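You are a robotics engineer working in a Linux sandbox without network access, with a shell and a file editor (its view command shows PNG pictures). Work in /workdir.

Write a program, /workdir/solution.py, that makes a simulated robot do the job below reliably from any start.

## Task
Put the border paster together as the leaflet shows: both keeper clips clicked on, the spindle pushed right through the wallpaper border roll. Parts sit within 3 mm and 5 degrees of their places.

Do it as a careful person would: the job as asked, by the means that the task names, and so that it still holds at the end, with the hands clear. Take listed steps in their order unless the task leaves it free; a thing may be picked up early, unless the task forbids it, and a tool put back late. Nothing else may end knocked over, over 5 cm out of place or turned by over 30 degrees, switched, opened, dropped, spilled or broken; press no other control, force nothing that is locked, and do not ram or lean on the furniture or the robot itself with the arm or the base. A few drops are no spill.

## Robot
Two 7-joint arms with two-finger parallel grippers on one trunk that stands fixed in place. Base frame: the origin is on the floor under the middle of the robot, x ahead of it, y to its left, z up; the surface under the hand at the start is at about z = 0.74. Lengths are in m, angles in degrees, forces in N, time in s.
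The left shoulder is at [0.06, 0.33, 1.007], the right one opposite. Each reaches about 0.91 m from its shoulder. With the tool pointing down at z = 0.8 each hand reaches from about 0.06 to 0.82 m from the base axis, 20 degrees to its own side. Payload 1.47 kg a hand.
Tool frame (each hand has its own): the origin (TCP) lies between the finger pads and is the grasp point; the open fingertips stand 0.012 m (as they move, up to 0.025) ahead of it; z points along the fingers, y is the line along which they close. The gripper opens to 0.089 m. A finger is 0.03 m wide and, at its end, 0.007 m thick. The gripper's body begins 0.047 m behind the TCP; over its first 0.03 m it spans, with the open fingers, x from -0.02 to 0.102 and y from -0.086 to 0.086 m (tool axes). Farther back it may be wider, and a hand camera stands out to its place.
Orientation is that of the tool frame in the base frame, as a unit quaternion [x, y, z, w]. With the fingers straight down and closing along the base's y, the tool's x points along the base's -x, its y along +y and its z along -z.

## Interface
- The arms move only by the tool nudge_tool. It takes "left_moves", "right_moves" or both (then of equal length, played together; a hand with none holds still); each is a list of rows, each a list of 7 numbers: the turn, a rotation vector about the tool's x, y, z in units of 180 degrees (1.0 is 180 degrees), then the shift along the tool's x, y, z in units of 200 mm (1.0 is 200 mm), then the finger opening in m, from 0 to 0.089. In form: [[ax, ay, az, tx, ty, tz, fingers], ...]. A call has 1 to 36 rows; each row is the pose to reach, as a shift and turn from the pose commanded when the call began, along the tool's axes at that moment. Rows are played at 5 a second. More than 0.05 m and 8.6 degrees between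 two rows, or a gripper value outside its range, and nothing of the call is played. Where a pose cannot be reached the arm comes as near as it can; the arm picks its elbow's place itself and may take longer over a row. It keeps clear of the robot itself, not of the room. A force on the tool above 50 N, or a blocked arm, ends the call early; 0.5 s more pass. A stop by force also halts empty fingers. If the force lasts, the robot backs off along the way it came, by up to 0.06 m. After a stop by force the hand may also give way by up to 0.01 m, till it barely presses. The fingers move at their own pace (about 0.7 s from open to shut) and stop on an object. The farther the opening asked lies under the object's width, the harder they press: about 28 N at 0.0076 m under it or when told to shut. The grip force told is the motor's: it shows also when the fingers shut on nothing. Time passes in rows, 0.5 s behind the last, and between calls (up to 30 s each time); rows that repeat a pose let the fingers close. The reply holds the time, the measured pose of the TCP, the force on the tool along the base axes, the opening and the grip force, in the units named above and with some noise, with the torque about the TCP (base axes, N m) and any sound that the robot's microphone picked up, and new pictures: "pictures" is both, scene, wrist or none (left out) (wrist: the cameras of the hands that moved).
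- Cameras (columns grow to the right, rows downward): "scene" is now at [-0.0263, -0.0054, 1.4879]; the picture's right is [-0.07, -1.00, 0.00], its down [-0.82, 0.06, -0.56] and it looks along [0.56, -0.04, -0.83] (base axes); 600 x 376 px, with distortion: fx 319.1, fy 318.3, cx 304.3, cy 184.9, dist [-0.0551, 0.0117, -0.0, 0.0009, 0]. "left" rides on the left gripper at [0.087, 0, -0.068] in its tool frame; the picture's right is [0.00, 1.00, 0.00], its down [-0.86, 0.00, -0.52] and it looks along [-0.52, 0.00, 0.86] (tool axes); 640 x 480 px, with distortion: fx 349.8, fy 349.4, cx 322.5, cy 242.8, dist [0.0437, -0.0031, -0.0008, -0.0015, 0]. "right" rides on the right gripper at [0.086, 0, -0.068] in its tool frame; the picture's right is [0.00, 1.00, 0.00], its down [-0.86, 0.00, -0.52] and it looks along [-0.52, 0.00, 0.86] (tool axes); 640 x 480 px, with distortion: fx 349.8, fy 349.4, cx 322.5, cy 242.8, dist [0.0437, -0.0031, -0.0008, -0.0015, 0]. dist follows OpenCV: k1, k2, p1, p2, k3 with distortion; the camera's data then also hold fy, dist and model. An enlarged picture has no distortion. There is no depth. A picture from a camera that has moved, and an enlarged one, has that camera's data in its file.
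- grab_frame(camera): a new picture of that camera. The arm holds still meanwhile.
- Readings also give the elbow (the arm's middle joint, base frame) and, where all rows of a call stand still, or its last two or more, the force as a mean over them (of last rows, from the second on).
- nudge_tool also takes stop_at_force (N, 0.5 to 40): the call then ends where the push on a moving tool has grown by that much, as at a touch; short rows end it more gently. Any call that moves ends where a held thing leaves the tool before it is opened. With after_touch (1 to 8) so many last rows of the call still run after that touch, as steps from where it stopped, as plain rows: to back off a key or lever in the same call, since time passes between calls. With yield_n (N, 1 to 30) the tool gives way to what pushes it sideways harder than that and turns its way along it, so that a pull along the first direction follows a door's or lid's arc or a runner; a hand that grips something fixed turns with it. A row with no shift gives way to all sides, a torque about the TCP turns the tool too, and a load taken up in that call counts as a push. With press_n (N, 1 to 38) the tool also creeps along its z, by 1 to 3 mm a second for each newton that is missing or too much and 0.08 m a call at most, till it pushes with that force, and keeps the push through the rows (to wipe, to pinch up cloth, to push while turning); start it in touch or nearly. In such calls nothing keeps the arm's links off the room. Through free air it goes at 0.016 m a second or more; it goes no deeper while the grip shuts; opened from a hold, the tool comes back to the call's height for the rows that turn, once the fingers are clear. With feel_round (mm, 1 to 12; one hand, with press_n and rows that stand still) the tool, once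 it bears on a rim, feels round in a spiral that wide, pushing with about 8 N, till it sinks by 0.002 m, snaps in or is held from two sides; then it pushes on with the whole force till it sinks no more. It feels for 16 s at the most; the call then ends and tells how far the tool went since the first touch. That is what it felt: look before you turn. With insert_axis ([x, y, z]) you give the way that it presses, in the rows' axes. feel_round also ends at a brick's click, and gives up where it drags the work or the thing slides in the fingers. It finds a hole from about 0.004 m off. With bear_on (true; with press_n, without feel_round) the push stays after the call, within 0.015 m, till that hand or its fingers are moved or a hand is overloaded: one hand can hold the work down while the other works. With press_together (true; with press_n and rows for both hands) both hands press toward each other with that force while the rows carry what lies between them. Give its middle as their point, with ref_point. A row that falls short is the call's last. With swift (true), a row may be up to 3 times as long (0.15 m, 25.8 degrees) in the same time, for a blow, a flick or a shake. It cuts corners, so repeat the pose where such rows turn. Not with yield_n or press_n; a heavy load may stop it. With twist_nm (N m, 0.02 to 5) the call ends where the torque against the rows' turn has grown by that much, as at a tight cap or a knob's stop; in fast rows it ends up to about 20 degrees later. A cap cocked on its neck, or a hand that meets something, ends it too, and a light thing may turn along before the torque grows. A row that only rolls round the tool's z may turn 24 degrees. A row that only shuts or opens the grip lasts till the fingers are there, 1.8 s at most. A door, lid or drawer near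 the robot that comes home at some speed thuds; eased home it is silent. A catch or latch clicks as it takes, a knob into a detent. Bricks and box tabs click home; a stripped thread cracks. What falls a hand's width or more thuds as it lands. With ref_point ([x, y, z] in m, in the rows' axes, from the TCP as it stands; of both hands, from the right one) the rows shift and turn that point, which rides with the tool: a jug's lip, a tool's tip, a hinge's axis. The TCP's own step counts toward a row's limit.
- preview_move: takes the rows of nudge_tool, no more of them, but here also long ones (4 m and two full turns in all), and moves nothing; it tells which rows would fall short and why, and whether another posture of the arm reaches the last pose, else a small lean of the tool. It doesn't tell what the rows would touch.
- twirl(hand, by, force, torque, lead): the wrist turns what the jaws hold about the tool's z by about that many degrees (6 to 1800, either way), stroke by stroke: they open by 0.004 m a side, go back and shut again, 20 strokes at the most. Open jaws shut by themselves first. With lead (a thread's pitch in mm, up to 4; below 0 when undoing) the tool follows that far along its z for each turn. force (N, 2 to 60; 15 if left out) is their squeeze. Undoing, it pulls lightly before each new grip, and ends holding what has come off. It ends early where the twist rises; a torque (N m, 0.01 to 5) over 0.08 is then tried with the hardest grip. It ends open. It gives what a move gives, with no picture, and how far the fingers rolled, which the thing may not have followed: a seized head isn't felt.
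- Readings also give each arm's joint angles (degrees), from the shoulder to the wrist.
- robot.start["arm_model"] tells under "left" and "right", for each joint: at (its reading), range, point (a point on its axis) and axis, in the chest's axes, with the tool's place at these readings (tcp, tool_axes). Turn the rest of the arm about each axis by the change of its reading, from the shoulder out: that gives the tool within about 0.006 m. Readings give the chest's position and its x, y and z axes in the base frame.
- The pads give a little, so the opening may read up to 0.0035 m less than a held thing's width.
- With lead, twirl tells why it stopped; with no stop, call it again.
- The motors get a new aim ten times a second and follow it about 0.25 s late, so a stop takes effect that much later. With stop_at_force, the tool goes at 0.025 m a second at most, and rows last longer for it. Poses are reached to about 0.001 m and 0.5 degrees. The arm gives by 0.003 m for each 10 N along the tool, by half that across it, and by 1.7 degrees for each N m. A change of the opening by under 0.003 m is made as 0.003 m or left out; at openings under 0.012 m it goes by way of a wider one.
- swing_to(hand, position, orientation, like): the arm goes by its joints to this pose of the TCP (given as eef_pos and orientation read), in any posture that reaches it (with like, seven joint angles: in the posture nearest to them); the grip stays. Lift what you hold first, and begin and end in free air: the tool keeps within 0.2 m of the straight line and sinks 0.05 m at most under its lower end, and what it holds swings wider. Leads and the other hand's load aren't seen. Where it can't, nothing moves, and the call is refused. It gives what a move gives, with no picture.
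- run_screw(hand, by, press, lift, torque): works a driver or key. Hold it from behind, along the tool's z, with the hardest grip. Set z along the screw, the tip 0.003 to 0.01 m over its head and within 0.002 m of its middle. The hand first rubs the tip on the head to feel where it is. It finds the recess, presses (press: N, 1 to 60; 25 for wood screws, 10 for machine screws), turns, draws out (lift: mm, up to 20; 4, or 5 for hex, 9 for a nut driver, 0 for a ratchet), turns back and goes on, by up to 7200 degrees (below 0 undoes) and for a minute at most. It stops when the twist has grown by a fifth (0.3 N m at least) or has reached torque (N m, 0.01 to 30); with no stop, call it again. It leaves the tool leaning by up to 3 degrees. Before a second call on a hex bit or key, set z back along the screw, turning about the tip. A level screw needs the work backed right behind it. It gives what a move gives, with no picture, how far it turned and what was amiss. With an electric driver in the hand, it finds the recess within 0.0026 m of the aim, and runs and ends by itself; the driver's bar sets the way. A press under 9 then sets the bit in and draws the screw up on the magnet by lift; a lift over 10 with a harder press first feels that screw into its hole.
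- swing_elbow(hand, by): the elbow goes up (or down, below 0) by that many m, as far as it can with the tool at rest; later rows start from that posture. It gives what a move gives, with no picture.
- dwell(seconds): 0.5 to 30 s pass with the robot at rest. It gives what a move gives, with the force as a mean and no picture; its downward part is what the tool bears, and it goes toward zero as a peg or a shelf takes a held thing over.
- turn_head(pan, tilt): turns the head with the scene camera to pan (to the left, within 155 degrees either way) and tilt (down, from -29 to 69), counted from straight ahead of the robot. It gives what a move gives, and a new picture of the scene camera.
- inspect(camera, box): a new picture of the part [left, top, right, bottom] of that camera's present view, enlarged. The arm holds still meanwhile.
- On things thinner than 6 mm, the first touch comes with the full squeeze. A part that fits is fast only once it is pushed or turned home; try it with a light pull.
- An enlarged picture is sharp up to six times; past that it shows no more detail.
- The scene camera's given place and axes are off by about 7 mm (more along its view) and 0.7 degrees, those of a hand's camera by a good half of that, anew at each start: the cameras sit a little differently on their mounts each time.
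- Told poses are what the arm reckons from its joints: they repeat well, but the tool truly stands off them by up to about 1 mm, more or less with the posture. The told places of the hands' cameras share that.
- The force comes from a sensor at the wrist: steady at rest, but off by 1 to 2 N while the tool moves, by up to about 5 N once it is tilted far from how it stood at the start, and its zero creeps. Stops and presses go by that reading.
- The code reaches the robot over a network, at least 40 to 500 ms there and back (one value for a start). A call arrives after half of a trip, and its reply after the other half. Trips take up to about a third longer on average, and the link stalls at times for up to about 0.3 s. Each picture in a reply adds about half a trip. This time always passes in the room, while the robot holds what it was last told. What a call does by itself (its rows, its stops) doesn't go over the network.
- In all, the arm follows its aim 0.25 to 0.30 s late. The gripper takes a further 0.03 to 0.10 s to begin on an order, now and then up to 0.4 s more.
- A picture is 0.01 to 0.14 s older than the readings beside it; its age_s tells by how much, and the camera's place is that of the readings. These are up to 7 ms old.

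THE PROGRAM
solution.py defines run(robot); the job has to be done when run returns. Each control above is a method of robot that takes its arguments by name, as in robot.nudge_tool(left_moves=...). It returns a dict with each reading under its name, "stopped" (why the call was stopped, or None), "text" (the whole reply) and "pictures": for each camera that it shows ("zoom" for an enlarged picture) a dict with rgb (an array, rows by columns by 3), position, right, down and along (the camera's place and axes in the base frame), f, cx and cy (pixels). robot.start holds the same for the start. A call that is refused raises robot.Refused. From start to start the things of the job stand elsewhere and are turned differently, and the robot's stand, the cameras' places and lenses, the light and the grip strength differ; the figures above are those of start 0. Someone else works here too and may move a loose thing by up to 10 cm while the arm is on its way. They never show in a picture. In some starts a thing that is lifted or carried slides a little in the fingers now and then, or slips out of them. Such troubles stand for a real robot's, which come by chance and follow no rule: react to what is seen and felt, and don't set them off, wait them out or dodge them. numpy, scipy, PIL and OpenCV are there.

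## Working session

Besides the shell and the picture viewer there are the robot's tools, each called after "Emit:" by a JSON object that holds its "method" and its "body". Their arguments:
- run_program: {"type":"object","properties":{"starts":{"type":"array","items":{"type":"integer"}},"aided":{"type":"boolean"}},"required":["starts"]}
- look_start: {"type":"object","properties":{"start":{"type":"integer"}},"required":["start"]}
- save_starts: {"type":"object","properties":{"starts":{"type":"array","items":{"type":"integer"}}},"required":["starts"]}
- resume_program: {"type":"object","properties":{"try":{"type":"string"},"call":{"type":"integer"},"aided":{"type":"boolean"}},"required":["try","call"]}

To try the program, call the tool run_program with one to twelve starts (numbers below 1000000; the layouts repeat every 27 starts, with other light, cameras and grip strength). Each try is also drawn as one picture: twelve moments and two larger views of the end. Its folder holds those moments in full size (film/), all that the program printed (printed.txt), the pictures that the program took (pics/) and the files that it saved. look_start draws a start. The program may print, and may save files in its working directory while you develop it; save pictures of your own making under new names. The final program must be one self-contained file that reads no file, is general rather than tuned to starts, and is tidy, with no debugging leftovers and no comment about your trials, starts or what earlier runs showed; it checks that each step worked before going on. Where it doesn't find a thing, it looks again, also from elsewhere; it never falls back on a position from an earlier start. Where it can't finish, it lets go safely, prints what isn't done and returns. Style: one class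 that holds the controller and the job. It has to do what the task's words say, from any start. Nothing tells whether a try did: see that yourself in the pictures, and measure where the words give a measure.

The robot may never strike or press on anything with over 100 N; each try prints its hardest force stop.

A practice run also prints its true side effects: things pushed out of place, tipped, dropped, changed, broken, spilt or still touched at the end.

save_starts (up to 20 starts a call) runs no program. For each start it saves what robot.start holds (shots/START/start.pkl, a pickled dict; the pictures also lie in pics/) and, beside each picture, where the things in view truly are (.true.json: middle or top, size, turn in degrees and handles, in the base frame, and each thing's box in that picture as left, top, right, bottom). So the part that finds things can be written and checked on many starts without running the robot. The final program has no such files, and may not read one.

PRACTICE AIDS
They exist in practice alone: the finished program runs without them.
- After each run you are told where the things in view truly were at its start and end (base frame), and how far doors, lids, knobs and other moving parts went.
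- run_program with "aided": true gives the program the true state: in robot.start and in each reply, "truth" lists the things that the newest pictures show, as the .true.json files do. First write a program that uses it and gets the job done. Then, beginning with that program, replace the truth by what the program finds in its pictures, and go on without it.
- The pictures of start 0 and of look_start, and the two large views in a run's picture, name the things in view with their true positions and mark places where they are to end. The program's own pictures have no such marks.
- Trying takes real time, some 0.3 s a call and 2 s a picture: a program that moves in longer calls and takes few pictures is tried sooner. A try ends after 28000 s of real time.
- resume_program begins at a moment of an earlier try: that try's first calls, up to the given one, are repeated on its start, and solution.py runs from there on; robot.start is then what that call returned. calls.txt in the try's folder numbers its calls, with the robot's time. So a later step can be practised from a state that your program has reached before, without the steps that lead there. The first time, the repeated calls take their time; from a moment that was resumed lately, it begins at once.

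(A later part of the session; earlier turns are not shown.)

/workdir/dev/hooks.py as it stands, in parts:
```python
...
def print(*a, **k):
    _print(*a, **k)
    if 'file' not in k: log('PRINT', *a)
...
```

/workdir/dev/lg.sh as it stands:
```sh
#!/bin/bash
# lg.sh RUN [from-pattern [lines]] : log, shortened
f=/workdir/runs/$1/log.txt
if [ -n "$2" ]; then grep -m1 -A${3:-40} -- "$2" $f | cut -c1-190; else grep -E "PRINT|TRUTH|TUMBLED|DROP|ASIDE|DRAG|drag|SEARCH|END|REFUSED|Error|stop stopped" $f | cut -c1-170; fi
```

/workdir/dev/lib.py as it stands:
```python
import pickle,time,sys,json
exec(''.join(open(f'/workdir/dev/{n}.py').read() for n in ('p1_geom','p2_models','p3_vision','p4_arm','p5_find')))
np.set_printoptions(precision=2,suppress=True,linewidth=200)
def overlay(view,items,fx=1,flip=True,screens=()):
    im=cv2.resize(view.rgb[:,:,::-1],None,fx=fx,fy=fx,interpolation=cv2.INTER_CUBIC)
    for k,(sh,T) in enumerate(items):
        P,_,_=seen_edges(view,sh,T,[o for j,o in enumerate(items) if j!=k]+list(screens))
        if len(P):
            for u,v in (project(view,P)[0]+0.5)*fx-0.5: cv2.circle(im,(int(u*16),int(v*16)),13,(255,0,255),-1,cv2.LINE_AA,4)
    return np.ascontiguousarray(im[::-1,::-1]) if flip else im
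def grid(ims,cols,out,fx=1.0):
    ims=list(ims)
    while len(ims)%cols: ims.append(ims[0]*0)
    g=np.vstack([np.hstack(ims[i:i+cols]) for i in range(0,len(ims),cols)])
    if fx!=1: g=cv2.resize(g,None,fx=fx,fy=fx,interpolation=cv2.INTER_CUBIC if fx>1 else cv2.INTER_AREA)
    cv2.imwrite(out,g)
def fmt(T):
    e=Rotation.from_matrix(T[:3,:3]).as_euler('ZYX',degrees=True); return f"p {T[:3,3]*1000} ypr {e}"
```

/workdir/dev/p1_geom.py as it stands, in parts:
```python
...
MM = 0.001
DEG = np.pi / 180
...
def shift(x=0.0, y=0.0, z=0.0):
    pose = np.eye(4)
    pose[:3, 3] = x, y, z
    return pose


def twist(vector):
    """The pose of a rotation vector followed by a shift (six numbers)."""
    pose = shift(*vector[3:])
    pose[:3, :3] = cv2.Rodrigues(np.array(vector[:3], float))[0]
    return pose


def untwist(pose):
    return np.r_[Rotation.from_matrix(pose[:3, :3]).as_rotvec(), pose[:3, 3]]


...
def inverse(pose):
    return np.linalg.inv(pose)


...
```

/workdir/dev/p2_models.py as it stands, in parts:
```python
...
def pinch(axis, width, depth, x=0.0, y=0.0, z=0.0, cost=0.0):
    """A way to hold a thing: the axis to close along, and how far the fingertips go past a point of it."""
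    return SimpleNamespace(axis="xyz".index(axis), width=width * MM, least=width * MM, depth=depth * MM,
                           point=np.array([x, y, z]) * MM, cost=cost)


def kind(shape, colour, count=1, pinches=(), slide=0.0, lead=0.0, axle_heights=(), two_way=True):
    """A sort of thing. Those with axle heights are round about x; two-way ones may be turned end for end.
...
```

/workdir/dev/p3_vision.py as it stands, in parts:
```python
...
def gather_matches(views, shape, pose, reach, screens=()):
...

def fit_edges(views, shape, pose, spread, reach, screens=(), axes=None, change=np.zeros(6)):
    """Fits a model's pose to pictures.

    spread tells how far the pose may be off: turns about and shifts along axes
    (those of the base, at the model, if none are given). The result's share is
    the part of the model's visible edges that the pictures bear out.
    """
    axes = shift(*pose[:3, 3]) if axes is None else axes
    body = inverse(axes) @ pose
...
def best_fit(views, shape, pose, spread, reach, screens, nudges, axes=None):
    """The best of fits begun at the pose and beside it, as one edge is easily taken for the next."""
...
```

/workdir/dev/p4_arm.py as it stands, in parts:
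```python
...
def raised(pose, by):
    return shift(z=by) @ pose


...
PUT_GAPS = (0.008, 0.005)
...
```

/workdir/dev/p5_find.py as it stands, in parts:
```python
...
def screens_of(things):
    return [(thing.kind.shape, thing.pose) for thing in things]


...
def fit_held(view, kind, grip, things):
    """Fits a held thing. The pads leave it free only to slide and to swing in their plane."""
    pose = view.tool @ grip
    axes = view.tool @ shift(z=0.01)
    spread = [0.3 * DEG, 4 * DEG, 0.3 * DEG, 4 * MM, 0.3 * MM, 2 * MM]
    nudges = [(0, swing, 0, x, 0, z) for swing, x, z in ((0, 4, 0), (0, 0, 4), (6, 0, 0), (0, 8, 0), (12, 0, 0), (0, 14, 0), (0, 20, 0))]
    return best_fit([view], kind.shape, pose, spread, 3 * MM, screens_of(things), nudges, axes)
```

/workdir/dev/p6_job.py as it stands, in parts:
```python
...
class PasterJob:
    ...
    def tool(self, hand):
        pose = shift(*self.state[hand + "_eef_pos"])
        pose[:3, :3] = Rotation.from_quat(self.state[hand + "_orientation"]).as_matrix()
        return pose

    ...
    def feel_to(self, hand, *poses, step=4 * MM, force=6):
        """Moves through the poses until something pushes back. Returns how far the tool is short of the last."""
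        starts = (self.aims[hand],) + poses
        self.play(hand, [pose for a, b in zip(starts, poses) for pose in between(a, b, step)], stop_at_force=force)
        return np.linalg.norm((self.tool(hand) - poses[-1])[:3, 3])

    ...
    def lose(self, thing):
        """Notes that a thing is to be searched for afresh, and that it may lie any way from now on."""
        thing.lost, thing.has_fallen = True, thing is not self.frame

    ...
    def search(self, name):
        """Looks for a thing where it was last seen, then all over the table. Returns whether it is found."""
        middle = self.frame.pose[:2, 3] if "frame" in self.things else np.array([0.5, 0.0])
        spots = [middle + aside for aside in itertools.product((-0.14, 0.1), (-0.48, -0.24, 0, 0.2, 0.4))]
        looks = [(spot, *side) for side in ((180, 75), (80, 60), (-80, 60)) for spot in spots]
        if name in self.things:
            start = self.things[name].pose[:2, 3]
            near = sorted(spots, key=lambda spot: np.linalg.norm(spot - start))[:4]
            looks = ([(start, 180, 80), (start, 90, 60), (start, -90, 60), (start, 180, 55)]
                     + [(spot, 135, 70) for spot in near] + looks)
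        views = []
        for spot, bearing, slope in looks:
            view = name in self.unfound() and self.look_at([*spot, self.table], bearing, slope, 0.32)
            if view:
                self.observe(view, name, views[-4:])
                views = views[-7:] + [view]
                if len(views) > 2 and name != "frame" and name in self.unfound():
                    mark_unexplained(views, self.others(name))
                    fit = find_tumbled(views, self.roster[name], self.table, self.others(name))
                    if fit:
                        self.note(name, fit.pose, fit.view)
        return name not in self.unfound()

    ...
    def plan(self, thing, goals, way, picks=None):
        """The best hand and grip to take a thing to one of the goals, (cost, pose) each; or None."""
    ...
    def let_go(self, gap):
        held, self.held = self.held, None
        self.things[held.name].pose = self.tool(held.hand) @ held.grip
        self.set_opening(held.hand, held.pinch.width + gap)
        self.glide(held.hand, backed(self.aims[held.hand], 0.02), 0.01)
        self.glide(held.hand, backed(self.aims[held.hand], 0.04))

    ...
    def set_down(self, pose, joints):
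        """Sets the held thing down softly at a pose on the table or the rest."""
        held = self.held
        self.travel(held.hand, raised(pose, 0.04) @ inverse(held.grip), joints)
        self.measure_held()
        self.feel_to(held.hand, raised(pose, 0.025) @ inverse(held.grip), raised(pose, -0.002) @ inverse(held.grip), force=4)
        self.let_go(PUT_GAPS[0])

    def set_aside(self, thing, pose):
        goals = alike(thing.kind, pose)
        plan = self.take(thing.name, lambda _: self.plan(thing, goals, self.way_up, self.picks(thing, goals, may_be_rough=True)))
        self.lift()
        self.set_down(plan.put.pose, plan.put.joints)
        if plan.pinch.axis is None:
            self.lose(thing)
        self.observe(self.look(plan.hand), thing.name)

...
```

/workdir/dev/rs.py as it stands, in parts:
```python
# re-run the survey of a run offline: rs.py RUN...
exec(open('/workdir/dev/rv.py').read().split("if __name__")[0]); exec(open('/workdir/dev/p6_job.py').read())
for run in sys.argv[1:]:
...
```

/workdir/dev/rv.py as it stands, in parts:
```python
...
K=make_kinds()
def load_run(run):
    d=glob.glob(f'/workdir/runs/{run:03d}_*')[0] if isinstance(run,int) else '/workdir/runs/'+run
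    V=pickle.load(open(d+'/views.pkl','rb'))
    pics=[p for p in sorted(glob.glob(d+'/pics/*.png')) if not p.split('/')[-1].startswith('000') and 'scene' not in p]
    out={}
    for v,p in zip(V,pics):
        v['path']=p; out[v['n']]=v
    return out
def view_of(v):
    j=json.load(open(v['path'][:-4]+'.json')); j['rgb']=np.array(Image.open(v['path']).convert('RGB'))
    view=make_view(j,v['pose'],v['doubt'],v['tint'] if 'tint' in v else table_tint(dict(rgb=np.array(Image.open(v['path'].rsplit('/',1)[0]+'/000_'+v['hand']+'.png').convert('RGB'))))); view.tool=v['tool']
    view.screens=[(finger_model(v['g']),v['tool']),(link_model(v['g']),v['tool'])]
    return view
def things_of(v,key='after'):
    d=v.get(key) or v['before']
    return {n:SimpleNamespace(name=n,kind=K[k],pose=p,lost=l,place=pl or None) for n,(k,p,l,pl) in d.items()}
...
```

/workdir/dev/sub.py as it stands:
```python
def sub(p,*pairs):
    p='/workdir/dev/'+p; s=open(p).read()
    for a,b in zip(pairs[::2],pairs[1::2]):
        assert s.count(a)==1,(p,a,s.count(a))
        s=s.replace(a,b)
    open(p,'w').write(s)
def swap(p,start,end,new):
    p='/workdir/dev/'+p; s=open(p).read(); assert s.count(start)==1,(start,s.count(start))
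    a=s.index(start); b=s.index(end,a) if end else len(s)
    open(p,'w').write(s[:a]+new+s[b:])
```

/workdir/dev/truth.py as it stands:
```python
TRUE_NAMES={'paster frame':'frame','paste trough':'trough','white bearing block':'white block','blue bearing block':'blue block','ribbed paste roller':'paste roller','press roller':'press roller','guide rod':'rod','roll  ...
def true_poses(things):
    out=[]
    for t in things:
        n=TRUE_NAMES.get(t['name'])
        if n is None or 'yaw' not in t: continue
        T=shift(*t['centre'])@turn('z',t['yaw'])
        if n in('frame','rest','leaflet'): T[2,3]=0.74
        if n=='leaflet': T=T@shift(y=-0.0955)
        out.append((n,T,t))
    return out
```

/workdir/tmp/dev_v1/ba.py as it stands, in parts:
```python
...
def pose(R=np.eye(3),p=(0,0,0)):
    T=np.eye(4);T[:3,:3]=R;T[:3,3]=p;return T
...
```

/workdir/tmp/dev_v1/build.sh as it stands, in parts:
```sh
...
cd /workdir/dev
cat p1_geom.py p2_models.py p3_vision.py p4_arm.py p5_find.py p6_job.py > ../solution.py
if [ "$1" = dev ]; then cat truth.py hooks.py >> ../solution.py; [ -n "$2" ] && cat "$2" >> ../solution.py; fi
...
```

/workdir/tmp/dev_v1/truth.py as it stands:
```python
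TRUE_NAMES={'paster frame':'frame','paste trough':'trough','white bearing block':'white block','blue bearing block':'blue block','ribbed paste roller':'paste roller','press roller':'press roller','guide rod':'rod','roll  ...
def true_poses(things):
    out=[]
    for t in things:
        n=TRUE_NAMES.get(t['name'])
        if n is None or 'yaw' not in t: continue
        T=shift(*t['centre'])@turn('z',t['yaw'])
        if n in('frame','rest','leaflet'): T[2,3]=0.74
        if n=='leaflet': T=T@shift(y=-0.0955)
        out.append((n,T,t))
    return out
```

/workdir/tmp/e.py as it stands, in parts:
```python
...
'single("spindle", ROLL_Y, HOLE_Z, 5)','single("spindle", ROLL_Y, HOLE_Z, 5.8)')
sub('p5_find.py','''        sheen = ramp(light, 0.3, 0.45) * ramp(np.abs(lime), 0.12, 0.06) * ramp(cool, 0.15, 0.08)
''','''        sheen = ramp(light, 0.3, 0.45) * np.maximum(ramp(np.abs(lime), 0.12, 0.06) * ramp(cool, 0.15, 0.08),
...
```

Emit:
{"method": "run_program", "body": {"starts": [145,146,147,149,152,154]}}

```text
start 145: the program ran to its end; ended at 823 s after 389 calls; force stops 0; side effects: none; picture: runs/024_start145/film.png
truly, at the start (base frame, m): paster frame middle [0.478, -0.019, 0.791], turned 0.0 degrees; paste trough middle [0.47, -0.219, 0.756], turned -87.0 degrees; white bearing block middle [0.319, 0.097, 0.752], turned 41.0 degrees; blue bearing block middle [0.603, 0.083, 0.757], turned 19.0 degrees; white bearing block middle [0.345, -0.185, 0.752], turned 145.0 degrees; blue bearing block middle [0.33, -0.299, 0.757], turned 4.0 degrees; ribbed paste roller middle [0.356, 0.248, 0.772], turned -92.0 degrees; press roller middle [0.426, 0.246, 0.772], turned -92.0 degrees; guide rod middle [0.556, 0.224, 0.75], turned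 35.0 degrees; roll spindle middle [0.545, 0.235, 0.772], turned -92.0 degrees; wiper bar middle [0.655, -0.297, 0.75], turned -157.0 degrees; wallpaper border roll middle [0.447, -0.457, 0.766], turned 15.0 degrees; keeper clip middle [0.391, -0.279, 0.746], turned -33.0 degrees; keeper clip middle [0.349, -0.41, 0.746], turned 37.0 degrees; roller rest middle [0.451, 0.245, 0.758], turned -92.0 degrees; leaflet middle [0.791, 0.012, 0.873], turned -99.0 degrees
truly, at the end (base frame, m): paster frame middle [0.464, -0.054, 0.791], turned 25.0 degrees; paste trough middle [0.479, -0.087, 0.764], turned -155.0 degrees; white bearing block middle [0.408, -0.119, 0.788], turned 25.0 degrees; blue bearing block middle [0.549, -0.053, 0.817], turned 25.0 degrees; white bearing block middle [0.55, -0.053, 0.788], turned 24.0 degrees; blue bearing block middle [0.408, -0.119, 0.817], turned -155.0 degrees; ribbed paste roller middle [0.478, -0.086, 0.792], turned -155.0 degrees; press roller middle [0.478, -0.086, 0.826], turned -155.0 degrees; guide rod middle [0.457, -0.04, 0.8], turned 25.0 degrees; roll spindle middle [0.442, 0.01, 0.784], turned 25.0 degrees; wiper bar middle [0.498, -0.13, 0.796], turned -155.0 degrees; wallpaper border roll middle [0.437, 0.007, 0.785], turned -155.0 degrees; keeper clip middle [0.408, -0.119, 0.84], turned -155.0 degrees; keeper clip middle [0.55, -0.053, 0.84], turned -155.0 degrees; yellow tester pot middle [0.445, -0.56, 0.755], turned -60.0 degrees; green mailer left inner wall middle [0.386, -0.676, 0.741], turned to -0.0 degrees (shut 90.0, open 0.0)
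truly, parts that move: green mailer left inner wall turns from 90 (shut) to 0 (open) degrees: -0 at the start, -0 to -0 on the way, -0 at the end
Setback: the roll slipped out of the fingers.
Setback: the roll slipped out of the fingers.
The paster is put together.

start 146: the program ran to its end; ended at 935 s after 396 calls; force stops 0; side effects: none; picture: runs/024_start146/film.png
truly, at the start (base frame, m): paster frame middle [0.452, -0.019, 0.791], turned -1.0 degrees; paste trough middle [0.486, -0.248, 0.756], turned -101.0 degrees; white bearing block middle [0.302, -0.064, 0.752], turned -21.0 degrees; blue bearing block middle [0.619, -0.25, 0.757], turned 45.0 degrees; white bearing block middle [0.361, -0.221, 0.752], turned 138.0 degrees; blue bearing block middle [0.435, -0.476, 0.757], turned 147.0 degrees; ribbed paste roller middle [0.417, 0.22, 0.772], turned -68.0 degrees; press roller middle [0.482, 0.247, 0.772], turned -68.0 degrees; guide rod middle [0.538, 0.269, 0.772], turned -68.0 degrees; roll spindle middle [0.596, 0.285, 0.772], turned -68.0 degrees; wiper bar middle [0.595, -0.085, 0.75], turned 93.0 degrees; wallpaper border roll middle [0.534, -0.393, 0.766], turned -39.0 degrees; keeper clip middle [0.29, -0.219, 0.746], turned -34.0 degrees; keeper clip middle [0.363, -0.357, 0.746], turned -110.0 degrees; roller rest middle [0.505, 0.256, 0.758], turned -68.0 degrees; leaflet middle [0.765, -0.046, 0.873], turned -89.0 degrees
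truly, at the end (base frame, m): paster frame middle [0.435, -0.066, 0.791], turned 38.0 degrees; paste trough middle [0.457, -0.095, 0.764], turned -142.0 degrees; white bearing block middle [0.519, -0.047, 0.788], turned 38.0 degrees; blue bearing block middle [0.518, -0.047, 0.817], turned -142.0 degrees; white bearing block middle [0.395, -0.142, 0.788], turned 38.0 degrees; blue bearing block middle [0.395, -0.142, 0.817], turned 38.0 degrees; ribbed paste roller middle [0.456, -0.095, 0.792], turned -143.0 degrees; press roller middle [0.456, -0.095, 0.826], turned -143.0 degrees; guide rod middle [0.425, -0.055, 0.8], turned -142.0 degrees; roll spindle middle [0.399, -0.009, 0.784], turned 38.0 degrees; wiper bar middle [0.485, -0.133, 0.796], turned 38.0 degrees; wallpaper border roll middle [0.394, -0.012, 0.785], turned 38.0 degrees; keeper clip middle [0.395, -0.142, 0.84], turned -142.0 degrees; keeper clip middle [0.519, -0.047, 0.84], turned -143.0 degrees; yellow tester pot middle [0.445, -0.56, 0.755], turned -60.0 degrees; green mailer left inner wall middle [0.386, -0.676, 0.741], turned to -0.0 degrees (shut 90.0, open 0.0)
truly, parts that move: green mailer left inner wall turns from 90 (shut) to 0 (open) degrees: -0 at the start, -0 to -0 on the way, -0 at the end
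Setback: the fingers missed the blue block 1.
The paster is put together.

start 147: the program ran to its end; ended at 608 s after 326 calls; force stops 0; side effects: none; picture: runs/024_start147/film.png
truly, at the start (base frame, m): paster frame middle [0.455, 0.099, 0.791], turned 78.0 degrees; paste trough middle [0.324, -0.086, 0.756], turned -2.0 degrees; white bearing block middle [0.421, -0.108, 0.752], turned -165.0 degrees; blue bearing block middle [0.422, -0.262, 0.757], turned -116.0 degrees; white bearing block middle [0.348, -0.26, 0.752], turned 2.0 degrees; blue bearing block middle [0.298, 0.077, 0.757], turned 3.0 degrees; ribbed paste roller middle [0.329, 0.349, 0.772], turned -96.0 degrees; press roller middle [0.399, 0.342, 0.772], turned -96.0 degrees; guide rod middle [0.459, 0.336, 0.772], turned -96.0 degrees; roll spindle middle [0.518, 0.323, 0.772], turned -96.0 degrees; wiper bar middle [0.551, -0.16, 0.75], turned -108.0 degrees; wallpaper border roll middle [0.44, -0.36, 0.766], turned -13.0 degrees; keeper clip middle [0.321, -0.194, 0.746], turned -28.0 degrees; keeper clip middle [0.266, -0.292, 0.746], turned -95.0 degrees; roller rest middle [0.424, 0.34, 0.758], turned -96.0 degrees; leaflet middle [0.744, 0.04, 0.873], turned -80.0 degrees
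truly, at the end (base frame, m): paster frame middle [0.425, 0.06, 0.791], turned 118.0 degrees; paste trough middle [0.456, 0.076, 0.764], turned -62.0 degrees; blue bearing block middle [0.419, 0.145, 0.817], turned 118.0 degrees; blue bearing block middle [0.492, 0.007, 0.817], turned 118.0 degrees; ribbed paste roller middle [0.455, 0.075, 0.792], turned -62.0 degrees; press roller middle [0.455, 0.075, 0.826], turned -62.0 degrees; guide rod middle [0.411, 0.052, 0.8], turned -62.0 degrees; roll spindle middle [0.362, 0.034, 0.784], turned 118.0 degrees; wiper bar middle [0.498, 0.098, 0.796], turned -62.0 degrees; wallpaper border roll middle [0.365, 0.028, 0.785], turned 118.0 degrees; keeper clip middle [0.492, 0.008, 0.84], turned -62.0 degrees; keeper clip middle [0.419, 0.146, 0.84], turned 118.0 degrees; green mailer left wall top middle [0.336, -0.605, 0.741], turned to -0.0 degrees (shut 90.0, open 0.0); green mailer left inner wall middle [0.336, -0.576, 0.741], turned to -0.0 degrees (shut 90.0, open 0.0); green mailer left outer wall middle [0.336, -0.635, 0.741], turned to -0.0 degrees (shut 90.0, open 0.0); green mailer left back ear middle [0.408, -0.645, 0.741], turned to 0.0 degrees (shut 90.0, open 0.0)
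truly, parts that move: green mailer left wall top turns from 90 (shut) to 0 (open) degrees: -0 at the start, -0 to -0 on the way, -0 at the end; green mailer left inner wall turns from 90 (shut) to 0 (open) degrees: -0 at the start, -0 to -0 on the way, -0 at the end; green mailer left outer wall turns from 90 (shut) to 0 (open) degrees: -0 at the start, -0 to -0 on the way, -0 at the end; green mailer left back ear turns from 90 (shut) to 0 (open) degrees: 0 at the start, 0 to 0 on the way, 0 at the end
The paster is put together.

start 149: the program ran to its end; ended at 872 s after 381 calls; force stops 0; side effects: none; picture: runs/024_start149/film.png
truly, at the start (base frame, m): paster frame middle [0.425, 0.081, 0.791], turned 96.0 degrees; paste trough middle [0.384, -0.104, 0.756], turned -104.0 degrees; white bearing block middle [0.259, -0.077, 0.752], turned -117.0 degrees; blue bearing block middle [0.426, -0.236, 0.757], turned 179.0 degrees; white bearing block middle [0.252, 0.038, 0.752], turned 48.0 degrees; blue bearing block middle [0.318, -0.363, 0.757], turned 137.0 degrees; ribbed paste roller middle [0.35, 0.338, 0.772], turned -78.0 degrees; press roller middle [0.418, 0.353, 0.772], turned -78.0 degrees; guide rod middle [0.508, 0.423, 0.753], turned -168.0 degrees; roll spindle middle [0.537, 0.372, 0.772], turned -78.0 degrees; wiper bar middle [0.49, -0.192, 0.75], turned 78.0 degrees; wallpaper border roll middle [0.476, -0.361, 0.766], turned 138.0 degrees; keeper clip middle [0.288, -0.206, 0.746], turned -57.0 degrees; keeper clip middle [0.313, -0.28, 0.746], turned -58.0 degrees; leaflet middle [0.728, -0.007, 0.873], turned -89.0 degrees; roller rest middle [0.443, 0.358, 0.758], turned -78.0 degrees
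truly, at the end (base frame, m): paster frame middle [0.439, 0.071, 0.791], turned 109.0 degrees; paste trough middle [0.472, 0.082, 0.764], turned -71.0 degrees; white bearing block middle [0.446, 0.156, 0.788], turned -71.0 degrees; blue bearing block middle [0.497, 0.008, 0.817], turned 109.0 degrees; white bearing block middle [0.498, 0.009, 0.788], turned 109.0 degrees; blue bearing block middle [0.446, 0.155, 0.817], turned -71.0 degrees; ribbed paste roller middle [0.472, 0.083, 0.792], turned -71.0 degrees; press roller middle [0.472, 0.081, 0.826], turned -71.0 degrees; guide rod middle [0.423, 0.065, 0.8], turned -71.0 degrees; roll spindle middle [0.372, 0.054, 0.784], turned 109.0 degrees; wiper bar middle [0.518, 0.097, 0.796], turned 109.0 degrees; wallpaper border roll middle [0.375, 0.049, 0.785], turned 110.0 degrees; keeper clip middle [0.498, 0.008, 0.84], turned -71.0 degrees; keeper clip middle [0.446, 0.156, 0.84], turned 109.0 degrees; green mailer left wall top middle [0.336, -0.605, 0.741], turned to -0.0 degrees (shut 90.0, open 0.0); green mailer left inner wall middle [0.336, -0.576, 0.741], turned to -0.0 degrees (shut 90.0, open 0.0)
truly, parts that move: green mailer left wall top turns from 90 (shut) to 0 (open) degrees: -0 at the start, -0 to -0 on the way, -0 at the end; green mailer left inner wall turns from 90 (shut) to 0 (open) degrees: -0 at the start, -0 to -0 on the way, -0 at the end
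Setback: cannot get a steady look at the rod.
Setback: the rod slipped out of the fingers.
The paster is put together.

start 152: the program ran to its end; ended at 866 s after 400 calls; force stops 0; side effects: none; picture: runs/024_start152/film.png
truly, at the start (base frame, m): paster frame middle [0.506, -0.004, 0.791], turned -92.0 degrees; paste trough middle [0.351, -0.379, 0.756], turned 79.0 degrees; white bearing block middle [0.472, -0.254, 0.752], turned -118.0 degrees; blue bearing block middle [0.487, -0.414, 0.757], turned 117.0 degrees; white bearing block middle [0.486, -0.173, 0.752], turned 64.0 degrees; blue bearing block middle [0.64, -0.352, 0.757], turned 144.0 degrees; ribbed paste roller middle [0.351, 0.208, 0.762], turned -81.0 degrees; press roller middle [0.512, 0.295, 0.772], turned -90.0 degrees; guide rod middle [0.569, 0.324, 0.752], turned -172.0 degrees; roll spindle middle [0.633, 0.289, 0.772], turned -90.0 degrees; wiper bar middle [0.632, -0.21, 0.75], turned -80.0 degrees; wallpaper border roll middle [0.525, -0.335, 0.766], turned 0.0 degrees; keeper clip middle [0.407, -0.245, 0.746], turned -87.0 degrees; keeper clip middle [0.429, -0.42, 0.746], turned -36.0 degrees; roller rest middle [0.537, 0.295, 0.758], turned -90.0 degrees; yellow tester pot middle [0.495, -0.51, 0.755], turned -60.0 degrees
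truly, at the end (base frame, m): paster frame middle [0.506, -0.004, 0.791], turned -92.0 degrees; paste trough middle [0.471, -0.002, 0.764], turned 88.0 degrees; blue bearing block middle [0.473, 0.075, 0.817], turned -92.0 degrees; ribbed paste roller middle [0.471, -0.002, 0.792], turned 88.0 degrees; press roller middle [0.471, -0.002, 0.826], turned 88.0 degrees; guide rod middle [0.522, -0.005, 0.8], turned 88.0 degrees; roll spindle middle [0.573, -0.013, 0.784], turned -92.0 degrees; wiper bar middle [0.423, -0.002, 0.796], turned 88.0 degrees; wallpaper border roll middle [0.574, -0.007, 0.785], turned 88.0 degrees; keeper clip middle [0.473, 0.075, 0.84], turned 88.0 degrees; keeper clip middle [0.468, -0.081, 0.84], turned 88.0 degrees; green mailer left inner wall middle [0.436, -0.626, 0.741], turned to -0.0 degrees (shut 90.0, open 0.0); green mailer left wall top middle [0.436, -0.655, 0.741], turned to -0.0 degrees (shut 90.0, open 0.0); green mailer left front ear middle [0.365, -0.695, 0.741], turned to -0.0 degrees (shut 90.0, open 0.0); green mailer left outer wall middle [0.436, -0.685, 0.741], turned to -0.0 degrees (shut 90.0, open 0.0); yellow tester pot middle [0.495, -0.51, 0.755], turned -60.0 degrees
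truly, parts that move: green mailer left inner wall turns from 90 (shut) to 0 (open) degrees: -0 at the start, -0 to -0 on the way, -0 at the end; green mailer left wall top turns from 90 (shut) to 0 (open) degrees: -0 at the start, -0 to -0 on the way, -0 at the end; green mailer left front ear turns from 90 (shut) to 0 (open) degrees: -0 at the start, -0 to -0 on the way, -0 at the end; green mailer left outer wall turns from 90 (shut) to 0 (open) degrees: -0 at the start, -0 to -0 on the way, -0 at the end
Setback: the trough does not go into its place.
Setback: the fingers missed the trough.
The paster is put together.

start 154: the program ran to its end; ended at 694 s after 330 calls; force stops 0; side effects: none; picture: runs/024_start154/film.png
truly, at the start (base frame, m): paster frame middle [0.353, -0.004, 0.791], turned 174.0 degrees; paste trough middle [0.503, -0.155, 0.756], turned 89.0 degrees; white bearing block middle [0.582, -0.153, 0.752], turned -111.0 degrees; blue bearing block middle [0.469, -0.296, 0.757], turned -62.0 degrees; white bearing block middle [0.263, -0.362, 0.752], turned -141.0 degrees; blue bearing block middle [0.379, -0.361, 0.757], turned 144.0 degrees; ribbed paste roller middle [0.285, 0.305, 0.772], turned -105.0 degrees; press roller middle [0.353, 0.287, 0.772], turned -105.0 degrees; guide rod middle [0.483, 0.251, 0.75], turned -173.0 degrees; roll spindle middle [0.467, 0.249, 0.772], turned -105.0 degrees; wiper bar middle [0.561, -0.436, 0.75], turned -141.0 degrees; wallpaper border roll middle [0.377, -0.47, 0.766], turned -165.0 degrees; keeper clip middle [0.406, -0.269, 0.746], turned -44.0 degrees; keeper clip middle [0.32, -0.301, 0.746], turned -120.0 degrees; roller rest middle [0.377, 0.28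, 0.758], turned -105.0 degrees; leaflet middle [0.737, 0.007, 0.873], turned -87.0 degrees
truly, at the end (base frame, m): paster frame middle [0.353, -0.004, 0.791], turned 174.0 degrees; paste trough middle [0.357, 0.032, 0.764], turned 174.0 degrees; blue bearing block middle [0.434, 0.024, 0.817], turned -6.0 degrees; white bearing block middle [0.279, 0.039, 0.788], turned -6.0 degrees; blue bearing block middle [0.279, 0.04, 0.817], turned 174.0 degrees; ribbed paste roller middle [0.356, 0.031, 0.792], turned -6.0 degrees; press roller middle [0.357, 0.032, 0.826], turned -6.0 degrees; guide rod middle [0.352, -0.019, 0.8], turned -6.0 degrees; roll spindle middle [0.34, -0.07, 0.784], turned 174.0 degrees; wiper bar middle [0.362, 0.079, 0.796], turned 174.0 degrees; wallpaper border roll middle [0.345, -0.072, 0.785], turned -6.0 degrees; keeper clip middle [0.434, 0.023, 0.84], turned -6.0 degrees; keeper clip middle [0.279, 0.039, 0.84], turned -6.0 degrees; yellow tester pot middle [0.395, -0.56, 0.755], turned -60.0 degrees; green mailer left inner wall middle [0.336, -0.676, 0.741], turned to -0.0 degrees (shut 90.0, open 0.0); green mailer left wall top middle [0.336, -0.705, 0.741], turned to -0.0 degrees (shut 90.0, open 0.0)
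truly, parts that move: green mailer left inner wall turns from 90 (shut) to 0 (open) degrees: -0 at the start, -0 to -0 on the way, -0 at the end; green mailer left lid wing turns from 90 (shut) to 0 (open) degrees: 0 at the start, 0 to 0 on the way, 0 at the end; green mailer left wall top turns from 90 (shut) to 0 (open) degrees: -0 at the start, -0 to -0 on the way, -0 at the end
The paster is put together.
```

```bash
cd /workdir && ls runs/024_start145 | grep -v state_; dev/lg.sh 024_start152 'STEP trough' 26 | cut -c1-170; echo; dev/lg.sh 024_start145 'STEP roll' 30 | cut -c1-170
```

```text
calls.txt
film
film.png
log.txt
pics
printed.txt
solution.py
views.pkl
[86] STEP trough #38
[129]   took right cost 0.6 tilt 0 gaps 24/8 g 56.5 F 21.6 q [-9, -8, 0, 164, 0, 24, 91]
[137]   #48 held 0.30/380 slid [-8.6, -1.6, 4.1] frame [1.9, 0.3, -0.6, 0.1, -0.1, -0.2] off [5.7, -0.1, 109.2, -0.0, 4.3, 0.1] lag [-0.4, 0.0, -0.5]
[143]    #49 feel 6 ran short 3.7 [-0.8, 2.0, 3.5]
[143]   #50 held 0.33/254 slid [-2.2, -0.1, 0.7] frame [0.1, -0.2, 0.9, -0.0, -0.1, 0.0] off [-0.2, 0.1, 22.1, 0.2, 0.5, 0.1] lag [-2.4, -0.1, 2.8]
[146]    #51 feel 6 stop short 6.8 [-0.5, 1.0, 1.0]
[148]    #52 feel 6 stop short 19.5 [-0.3, 2.2, 1.4]
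[165]    #53 ROUND ['ouch: [0.0037, -0.0006, -0.0001]'] 
[165]   #54 held 0.29/255 slid [0.1, 0.1, -0.2] off [0.0, 3.9, 17.6, 0.1, 0.0, -0.7] lag [0.0, 0.0, 0.0]
[169]   #57 held 0.36/250 slid [-2.1, 0.1, 0.7] off [2.1, 0.3, 19.9, 0.1, 0.5, 0.2] lag [0.2, -0.1, -0.2]
[172]    #58 feel 6 stop short 7.0 [-0.2, 0.0, 0.5]
[174]    #59 feel 6 stop short 19.5 [-0.4, 0.2, 0.7]
[180]    #60 ROUND ['rst touch: [0.005, -0.0059, 0.0]'] 
[180]   #61 held 0.32/312 slid [1.0, -0.9, 0.7] off [4.2, 5.7, 18.6, 0.3, 0.7, -0.2] lag [0.0, 0.0, 0.0]
[185]    #63 feel 10 ran short 3.1 [1.1, -1.7, 6.8]
[185]   #64 held 0.43/240 slid [-0.5, -0.7, -0.9] off [3.3, -0.2, 19.7, 0.1, -1.0, 0.1] lag [2.9, -0.2, -1.0]
[187]    #65 feel 6 stop short 8.9 [0.1, 0.0, 0.9]
[187] PRINT Setback: the trough does not go into its place.
[190]    #66 feel 8 ran short 2.0 [-0.2, 0.2, -0.3]
[200]    #71 feel 4 stop short 21.3 [0.5, 0.1, 0.7]
[204] SEARCH frame #74
[210] STEP trough #77
[215]   #80 observe trough  moved trough6
[224]    #83 CLOSED at 43.3 for 55.4..55.4 0.7 [-1.0, 0.2, 8.1]
[229] PRINT Setback: the fingers missed the trough.
[229] SEARCH frame #86
[232] SEARCH trough #89

[631] STEP roll #294
[644]   #300 discover new pot unfound []
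[644]   #300 observe roll  moved pot5
[652]   took right cost 0.4 tilt 0 gaps 24/8 g 53.2 F 21.3 q [-18, 9, 0, 142, 0, 30, 147]
[654]    #305 stop stopped in row 5 (right hand): the held thing left the tool; the commanded pose is now the [-0.2, -0.6, -0.3]
[654]    #305 heard: thud
[656] PRINT Setback: the roll slipped out of the fingers.
[656] SEARCH frame #305
[661] SEARCH roll #308
[666]   #310 discover new roll unfound []
[666]   #310 observe roll  moved roll28 pot4
[666] STEP roll #310
[674]   #314 discover new pot unfound []
[674]   #314 observe roll  moved pot5
[682]   took right cost 0.4 tilt 0 gaps 24/8 g 52.7 F 22.6 q [-19, 8, 0, 142, 0, 29, 147]
[684]    #319 stop stopped in row 5 (right hand): the held thing left the tool; the commanded pose is now the [-0.3, -1.0, 0.1]
[686] PRINT Setback: the roll slipped out of the fingers.
[686] SEARCH frame #319
[691] SEARCH roll #322
[696]   #324 discover new roll unfound []
[696]   #324 observe roll  moved roll28 pot5
[696] STEP roll #324
[705]   #328 observe roll  moved pot5
[712]   took right cost 0.4 tilt 0 gaps 24/8 g 53.2 F 22.0 q [-19, 8, 0, 142, 0, 29, 146]
[720]   #336 held 0.90/307 slid [0.5, -0.1, -0.2] off [-0.8, -0.6, 98.0, 0.1, -0.1, 0.2] lag [0.3, 0.7, 0.4]
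[726]   #338 held 0.94/307 slid [-0.0, 0.0, -0.1] frame [-0.7, 0.3, -0.0, -0.0, 0.0, -0.1] off [-0.8, -0.2, 19.9, 0.1, -0.2, 0.3] lag [0.2, 0.4, -0.1]
[730]    #340 feel 6 ran short 3.6 [0.6, -0.4, 2.3]
[730]   #341 held 0.95/292 slid [0.1, -0.2, -0.1] off [-1.2, 0.2, 1.7, -0.0, -0.3, 0.3] lag [0.0, 0.0, 0.0]
[735]   #345 fitted 0.85/406 [-0.8, 1.0, 0.9, 0.0, 0.2, 0.2] true 
[735] STEP spindle #345
[753]   took left cost 2.5 tilt 0 gaps 24/8 g 22.0 F 21.6 q [32, -2, 0, 154, 0, 28, 121]
```

```bash
cd /workdir && grep -B8 -A10 "missed" runs/024_start146/log.txt | cut -c1-170; echo; grep -B10 -A24 "steady look" runs/024_start149/log.txt | cut -c1-170
```

```text
[345]   #136 discover new pot unfound []
[345]   #136 observe blue block 2  moved pot5
[354]   took right cost 0.9 tilt 0 gaps 24/8 g 18.7 F 27.8 q [-21, 8, 0, 143, 0, 29, 102]
[362]   #143 held 0.91/287 slid [-0.4, 1.0, 0.4] off [0.3, 0.5, 54.1, 0.3, 0.4, -0.1] lag [-0.3, 0.5, 0.1]
[370]   #146 held 0.82/186 slid [0.7, -0.6, -0.1] off [0.3, 0.4, -0.2, -0.2, -0.3, -0.1] lag [0.3, 0.2, 0.7]
[375]   #150 fitted 0.97/284 [0.4, 0.5, 0.1, -0.7, -0.8, -0.2] true 
[375] STEP blue block 1 #150
[390]    #156 CLOSED at 6.5 for 18.7..18.7 0.0 [0.6, -0.3, 0.8]
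[393] PRINT Setback: the fingers missed the blue block 1.
[393] SEARCH frame #158
[401] SEARCH blue block 1 #162
[416]   #169 TUMBLED blue block [0.532, -0.244, 0.757] yaw -141 tilt 1 slope -0.01 0.71/1272 true [] 5s
[416] STEP blue block 1 #169
[438]   took right cost 0.9 tilt 0 gaps 24/8 g 18.7 F 28.0 q [10, 19, 0, 126, 0, 35, 61]
[447]   #180 held 0.92/285 slid [-0.8, 0.8, 0.5] frame [0.7, -0.4, -0.7, -0.0, -0.1, -0.0] off [0.0, -0.1, 54.7, 0.6, -0.1, -0.2] lag [0.3, 0.1, -0.1]
[452]    #182 feel 6 stop short 33.7 [0.6, -0.7, 1.3]
[472]    #183 ROUND ['uch: [-0.0032, -0.0051, -0.0001]'] 
[472]   #184 held 0.68/183 slid [0.2, -0.3, -0.3] frame [-2.4, -2.5, 0.2, -0.0, 0.0, -1.4] off [0.2, -0.4, -0.4, 0.2, -0.3, -0.7] lag [0.0, 0.0, 0.0]
[479]   #189 fitted 0.95/289 [0.1, 0.6, 0.8, -0.2, -0.4, -0.3] true 

[526]   #242 held 0.90/294 slid [0.0, -0.0, -0.0] frame [-0.1, -0.2, 0.8, -0.0, -0.0, -0.0] off [-0.2, -0.3, -0.1, -0.2, 0.0, -0.1] lag [-0.4, -0.5, 2.3]
[532]   #246 fitted 0.92/348 [-0.3, -0.3, 0.0, -0.0, 0.1, -0.1] true 
[532] ASIDE spindle #246 [351. 331. 772.] -78
[541]   #249 discover new rod unfound []
[541]   #249 observe spindle  moved rod16
[556]   took left cost 1.4 tilt 0 gaps 24/8 g 7.6 F 28.4 q [-4, 18, 0, 126, 0, 36, 99]
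[564]    #256 feel 4 stop short 2.3 [-0.7, 0.1, 0.9]
[568] STEP rod #260
[584]   #264 observe rod  moved rod4
[592]   #267 observe rod  moved rod4
[613] PRINT Setback: cannot get a steady look at the rod.
[613] SEARCH frame #273
[623] ASIDE rod #276 [418. 353. 772.] -78
[667]   took left cost 9.2 tilt 26 gaps 24/8 g 13.3 F 28.4 q [-16, 21, 0, 139, -20, -7, 15]
[669]    #290 stop stopped in row 4 (left hand): the held thing left the tool; the commanded pose is now the  [-0.4, 0.4, -0.1]
[671] PRINT Setback: the rod slipped out of the fingers.
[671] SEARCH frame #290
[676] SEARCH rod #293
[680]   #295 discover new rod unfound []
[680]   #295 observe rod  moved rod35
[680] STEP rod #295
[700]   took left cost 2.2 tilt 3 gaps 24/8 g 13.3 F 27.9 q [-12, 26, 0, 116, 0, 40, -4]
[710]   #306 held 0.95/175 slid [1.3, -0.2, -0.8] off [1.6, -0.1, 60.9, 0.0, 0.7, 0.1] lag [0.1, -0.0, 0.2]
[714]   #308 held 0.96/171 slid [-0.0, -0.3, -0.5] off [-0.2, -0.3, 28.6, -0.0, 0.7, 0.1] lag [-0.1, -0.2, 0.0]
[719]   #311 held 0.98/169 slid [0.1, -0.3, -0.6] off [-0.2, -0.1, 1.1, -0.1, 1.0, 0.2] lag [-0.0, -0.3, 1.9]
[725]   #315 fitted 0.93/197 [-0.0, 0.8, 0.0, -0.2, -0.2, 0.2] true 
[725] DRAG #315 [-78.  60.  64.] [-7.5, -12.9, 0.0, 0.0, 0.0, 15.0]
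[745]   took left cost 0.0 tilt 0 gaps 13/0 g 12.2 F 27.1 q [47, 11, 0, 130, 0, 39, -127]
[749]    #323 dragplay 14 [-2.8, -2.5, 0.7] [-0.1, 0.13, -0.64] lag [1.5, -1.1, 0.4, -0.1, 0.3, 1.3]
[753]   dragged [438.33  70.92 740.21] 109.5 
[753] STEP roll #327
[763]   #331 observe roll  moved pot6
[771]   took right cost 0.4 tilt 0 gaps 24/8 g 52.8 F 27.9 q [-4, 10, 0, 140, 0, 30, 38]
[778]   #338 held 0.83/337 slid [0.4, -1.0, -0.0] frame [-0.8, -0.5, 0.2, -0.0, 0.0, -0.1] off [-0.0, 0.6, 97.7, -0.1, 0.1, 0.3] lag [-0.2, 0.2, -0.6]
[783]   #340 held 0.86/337 slid [0.1, -0.3, -0.2] off [-0.7, -0.3, 20.2, -0.1, -0.2, 0.3] lag [-0.1, -0.2, 0.0]
```

```bash
cd /workdir && python3 -c "
import pickle
print([v['n'] for v in pickle.load(open('runs/024_start152/views.pkl','rb')) if 35<v['n']<120])"; python3 dev/rv.py 024_start152 41 48 50 80; dev/lg.sh 024_start152 '\[232\] SEARCH' 14 | cut -c1-150
```

```text
[36, 38, 41, 48, 50, 54, 57, 61, 64, 70, 77, 80, 89, 91, 93, 96, 100, 107, 109, 112, 116]
[232] SEARCH trough #89
[249]   #96 TUMBLED trough [0.36, -0.357, 0.756] yaw -101 tilt 0 slope 0.00 0.66/1342 true [] 5s
[249] STEP trough #96
[272]   took right cost 0.5 tilt 0 gaps 24/8 g 56.1 F 21.2 q [-5, -8, 0, 163, 0, 24, 96]
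[278]   #107 held 0.68/351 slid [0.1, -0.3, -0.6] frame [-0.7, -0.4, -0.3, -0.0, -0.1, 0.0] off [1.6, 0.4, 108.3, 0.2, 0.7, -0.1] lag [0.7, -0.1, 0.3]
[285]   #109 held 0.70/299 slid [-0.1, 0.1, -0.0] off [-0.4, -0.3, 19.6, 0.2, 0.2, -0.2] lag [0.1, -0.5, -0.2]
[290]    #111 feel 6 ran short 2.5 [-0.5, 0.4, 3.5]
[290]   #112 held 0.72/291 slid [0.0, 0.0, 0.0] off [-0.7, 0.4, 0.6, 0.2, 0.4, -0.0] lag [-1.0, 0.7, 2.2]
[295]   #116 fitted 0.83/339 [0.1, 0.4, 0.7, -0.0, -0.5, -0.0] true 
[295] STEP white block 1 #116
[317]   took right cost 0.4 tilt 0 gaps 24/8 g 18.9 F 21.8 q [20, 17, 0, 132, 0, 31, -134]
[329]   #131 held 0.98/246 slid [0.5, -0.3, 0.6] frame [0.3, 0.3, 1.0, -0.1, 0.0, -0.0] off [-0.3, 0.6, 78.9, 0.8, -0.2, 0.3] lag [-0.1, 0.4, 0.6]
[337]   #134 held 0.97/51 slid [0.1, -0.1, 0.3] off [-0.3, 1.1, 0.2, 0.7, -0.2, 0.2] lag [-0.4, 0.3, 1.3]
[342]   #138 fitted 0.88/151 [-0.3, 0.7, 0.5, -0.1, -0.1, 0.1] true 
[342] STEP white block 2 #138
```

View /workdir/tmp/v.png

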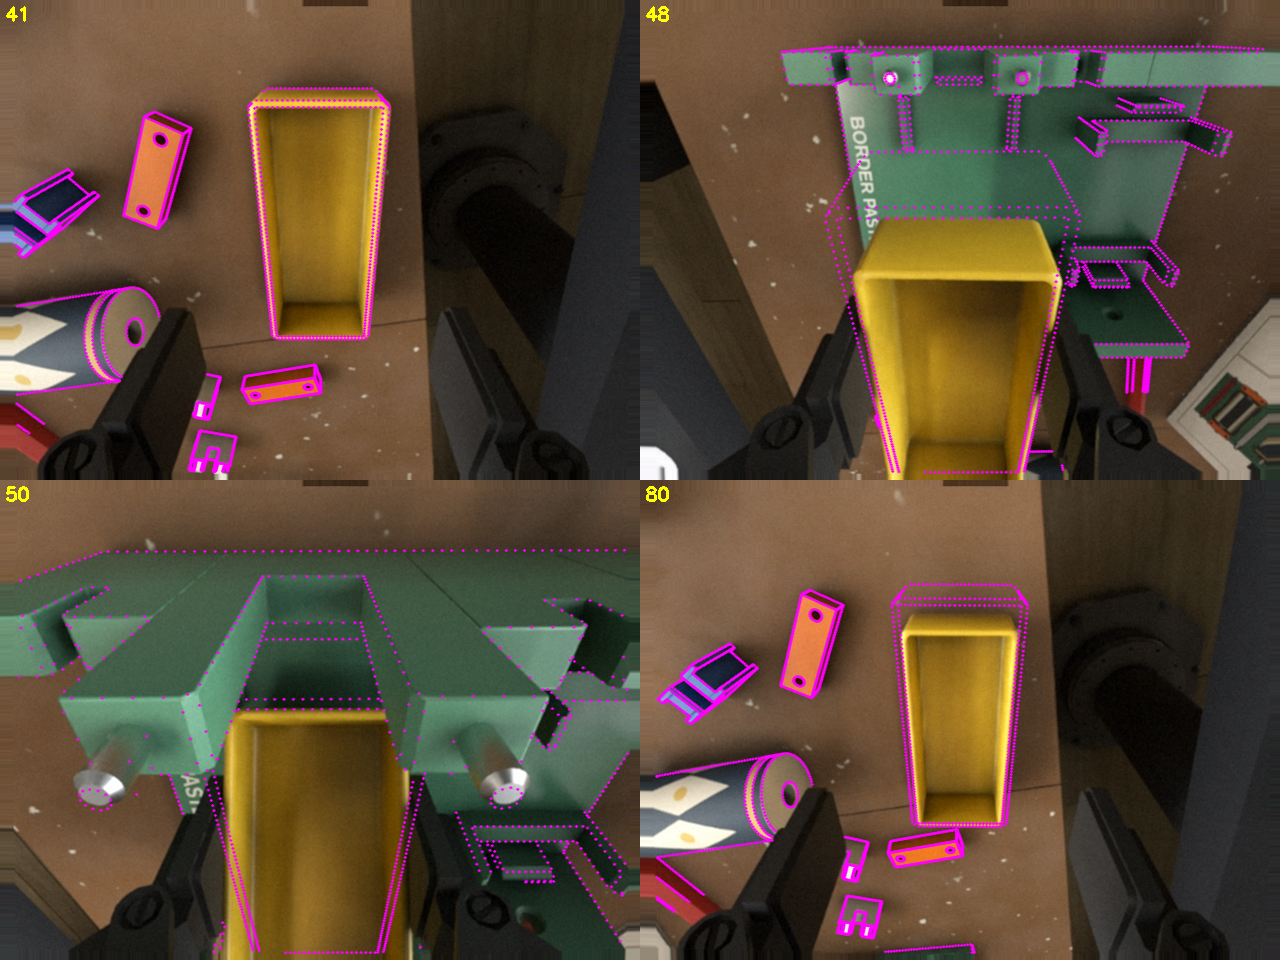

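```bash
cd /workdir && python3 - <<'E'
exec(open('/workdir/dev/sub.py').read())
swap('p5_find.py', '    return best_fit([view], kind.shape, pose, spread, 3 * MM, screens_of(things), nudges, axes)', None, '''    best = best_fit([view], kind.shape, pose, spread, 3 * MM, screens_of(things), nudges, axes)
    if best.share < 0.6 and best.count > 90:
        # It may have slid a long way, so all poses that the pads allow are compared with the picture.
        slides = itertools.product(np.arange(-36, 37, 6) * DEG, np.arange(-27, 28, 4.5) * MM, np.arange(-6, 22, 4.5) * MM)
        poses = [axes @ twist(np.array([0, swing, 0, x, 0, z])) @ inverse(axes) @ pose for swing, x, z in slides]
        for start in sorted(poses, key=lambda start: -edge_support(view, kind.shape, start, screens_of(things)))[:12]:
            fit = fit_edges([view], kind.shape, start, spread, 3 * MM, screens_of(things), axes)
            if fit.share > max(best.share, 0.6) and fit.count > 90:
                best = fit
    return best
''')
sub('p3_vision.py', '''def fit_edges(views''', '''def edge_support(view, shape, pose, screens):
    """Roughly, the part of a model's visible edges that have a step in the picture near them."""
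    match = gather_matches([view], shape, pose, 3 * MM, screens)
    if match is None:
        return 0.0
    misses = np.sum((match.points - match.eye) * match.across, axis=1)
    return np.sum(match.weight * np.exp(-(misses / (2 * MM)) ** 2)) / (len(misses) + 30)


def fit_edges(views''')
sub('p6_job.py', '''        self.feel_to(held.hand, raised(pose, 0.025) @ inverse(held.grip), raised(pose, -0.002) @ inverse(held.grip), force=4)
        self.let_go(PUT_GAPS[0])
''', '''        short = self.feel_to(held.hand, *(raised(pose, up) @ inverse(held.grip) for up in (0.025, -0.002)), force=4)
        self.let_go(PUT_GAPS[0])
        if short > 8 * MM or held.pinch.axis is None:
            self.lose(self.things[held.name])
''', '''        if plan.pinch.axis is None:
            self.lose(thing)
        self.observe''', '''        self.observe''')
E
cat > tmp/t152.py <<'E'
import sys; sys.argv=['x']
exec(open('/workdir/dev/rv.py').read())
V=load_run('024_start152'); g=V[48]['held'][1]; ims=[]
for n in (48,50,57,70):
    v=V[n]; T=things_of(v,'before'); view=view_of(v); t0=time.time()
    f=fit_held(view,K['trough'],g,[x for k,x in T.items() if k!='trough' and not x.lost])
    e=untwist(inverse(view.tool@shift(z=.01))@f.pose@inverse(g)@shift(z=.01)); print(n,f.share,f.count,e[3:]/MM,e[:3]/DEG,time.time()-t0)
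    ims.append(overlay(view,[(K['trough'].shape,f.pose)],1,False))
grid(ims,2,'/workdir/tmp/v.png')
E
python3 tmp/t152.py
```

```text
48 0.30311221036667235 380 [-8.58 -0.03 -1.57] [-0.    4.15  0.04] 3.8233654499053955
50 0.621319554200513 117 [21.69 -0.11  7.66] [ -0.02 -35.73   0.04] 3.2103934288024902
57 0.6898773709211776 107 [21.72  0.11  2.96] [  0.03 -34.55   0.  ] 3.299966812133789
70 0.11840480089193853 399 [ 0.47  0.01 -0.22] [0.   0.73 0.02] 2.3977434635162354
```

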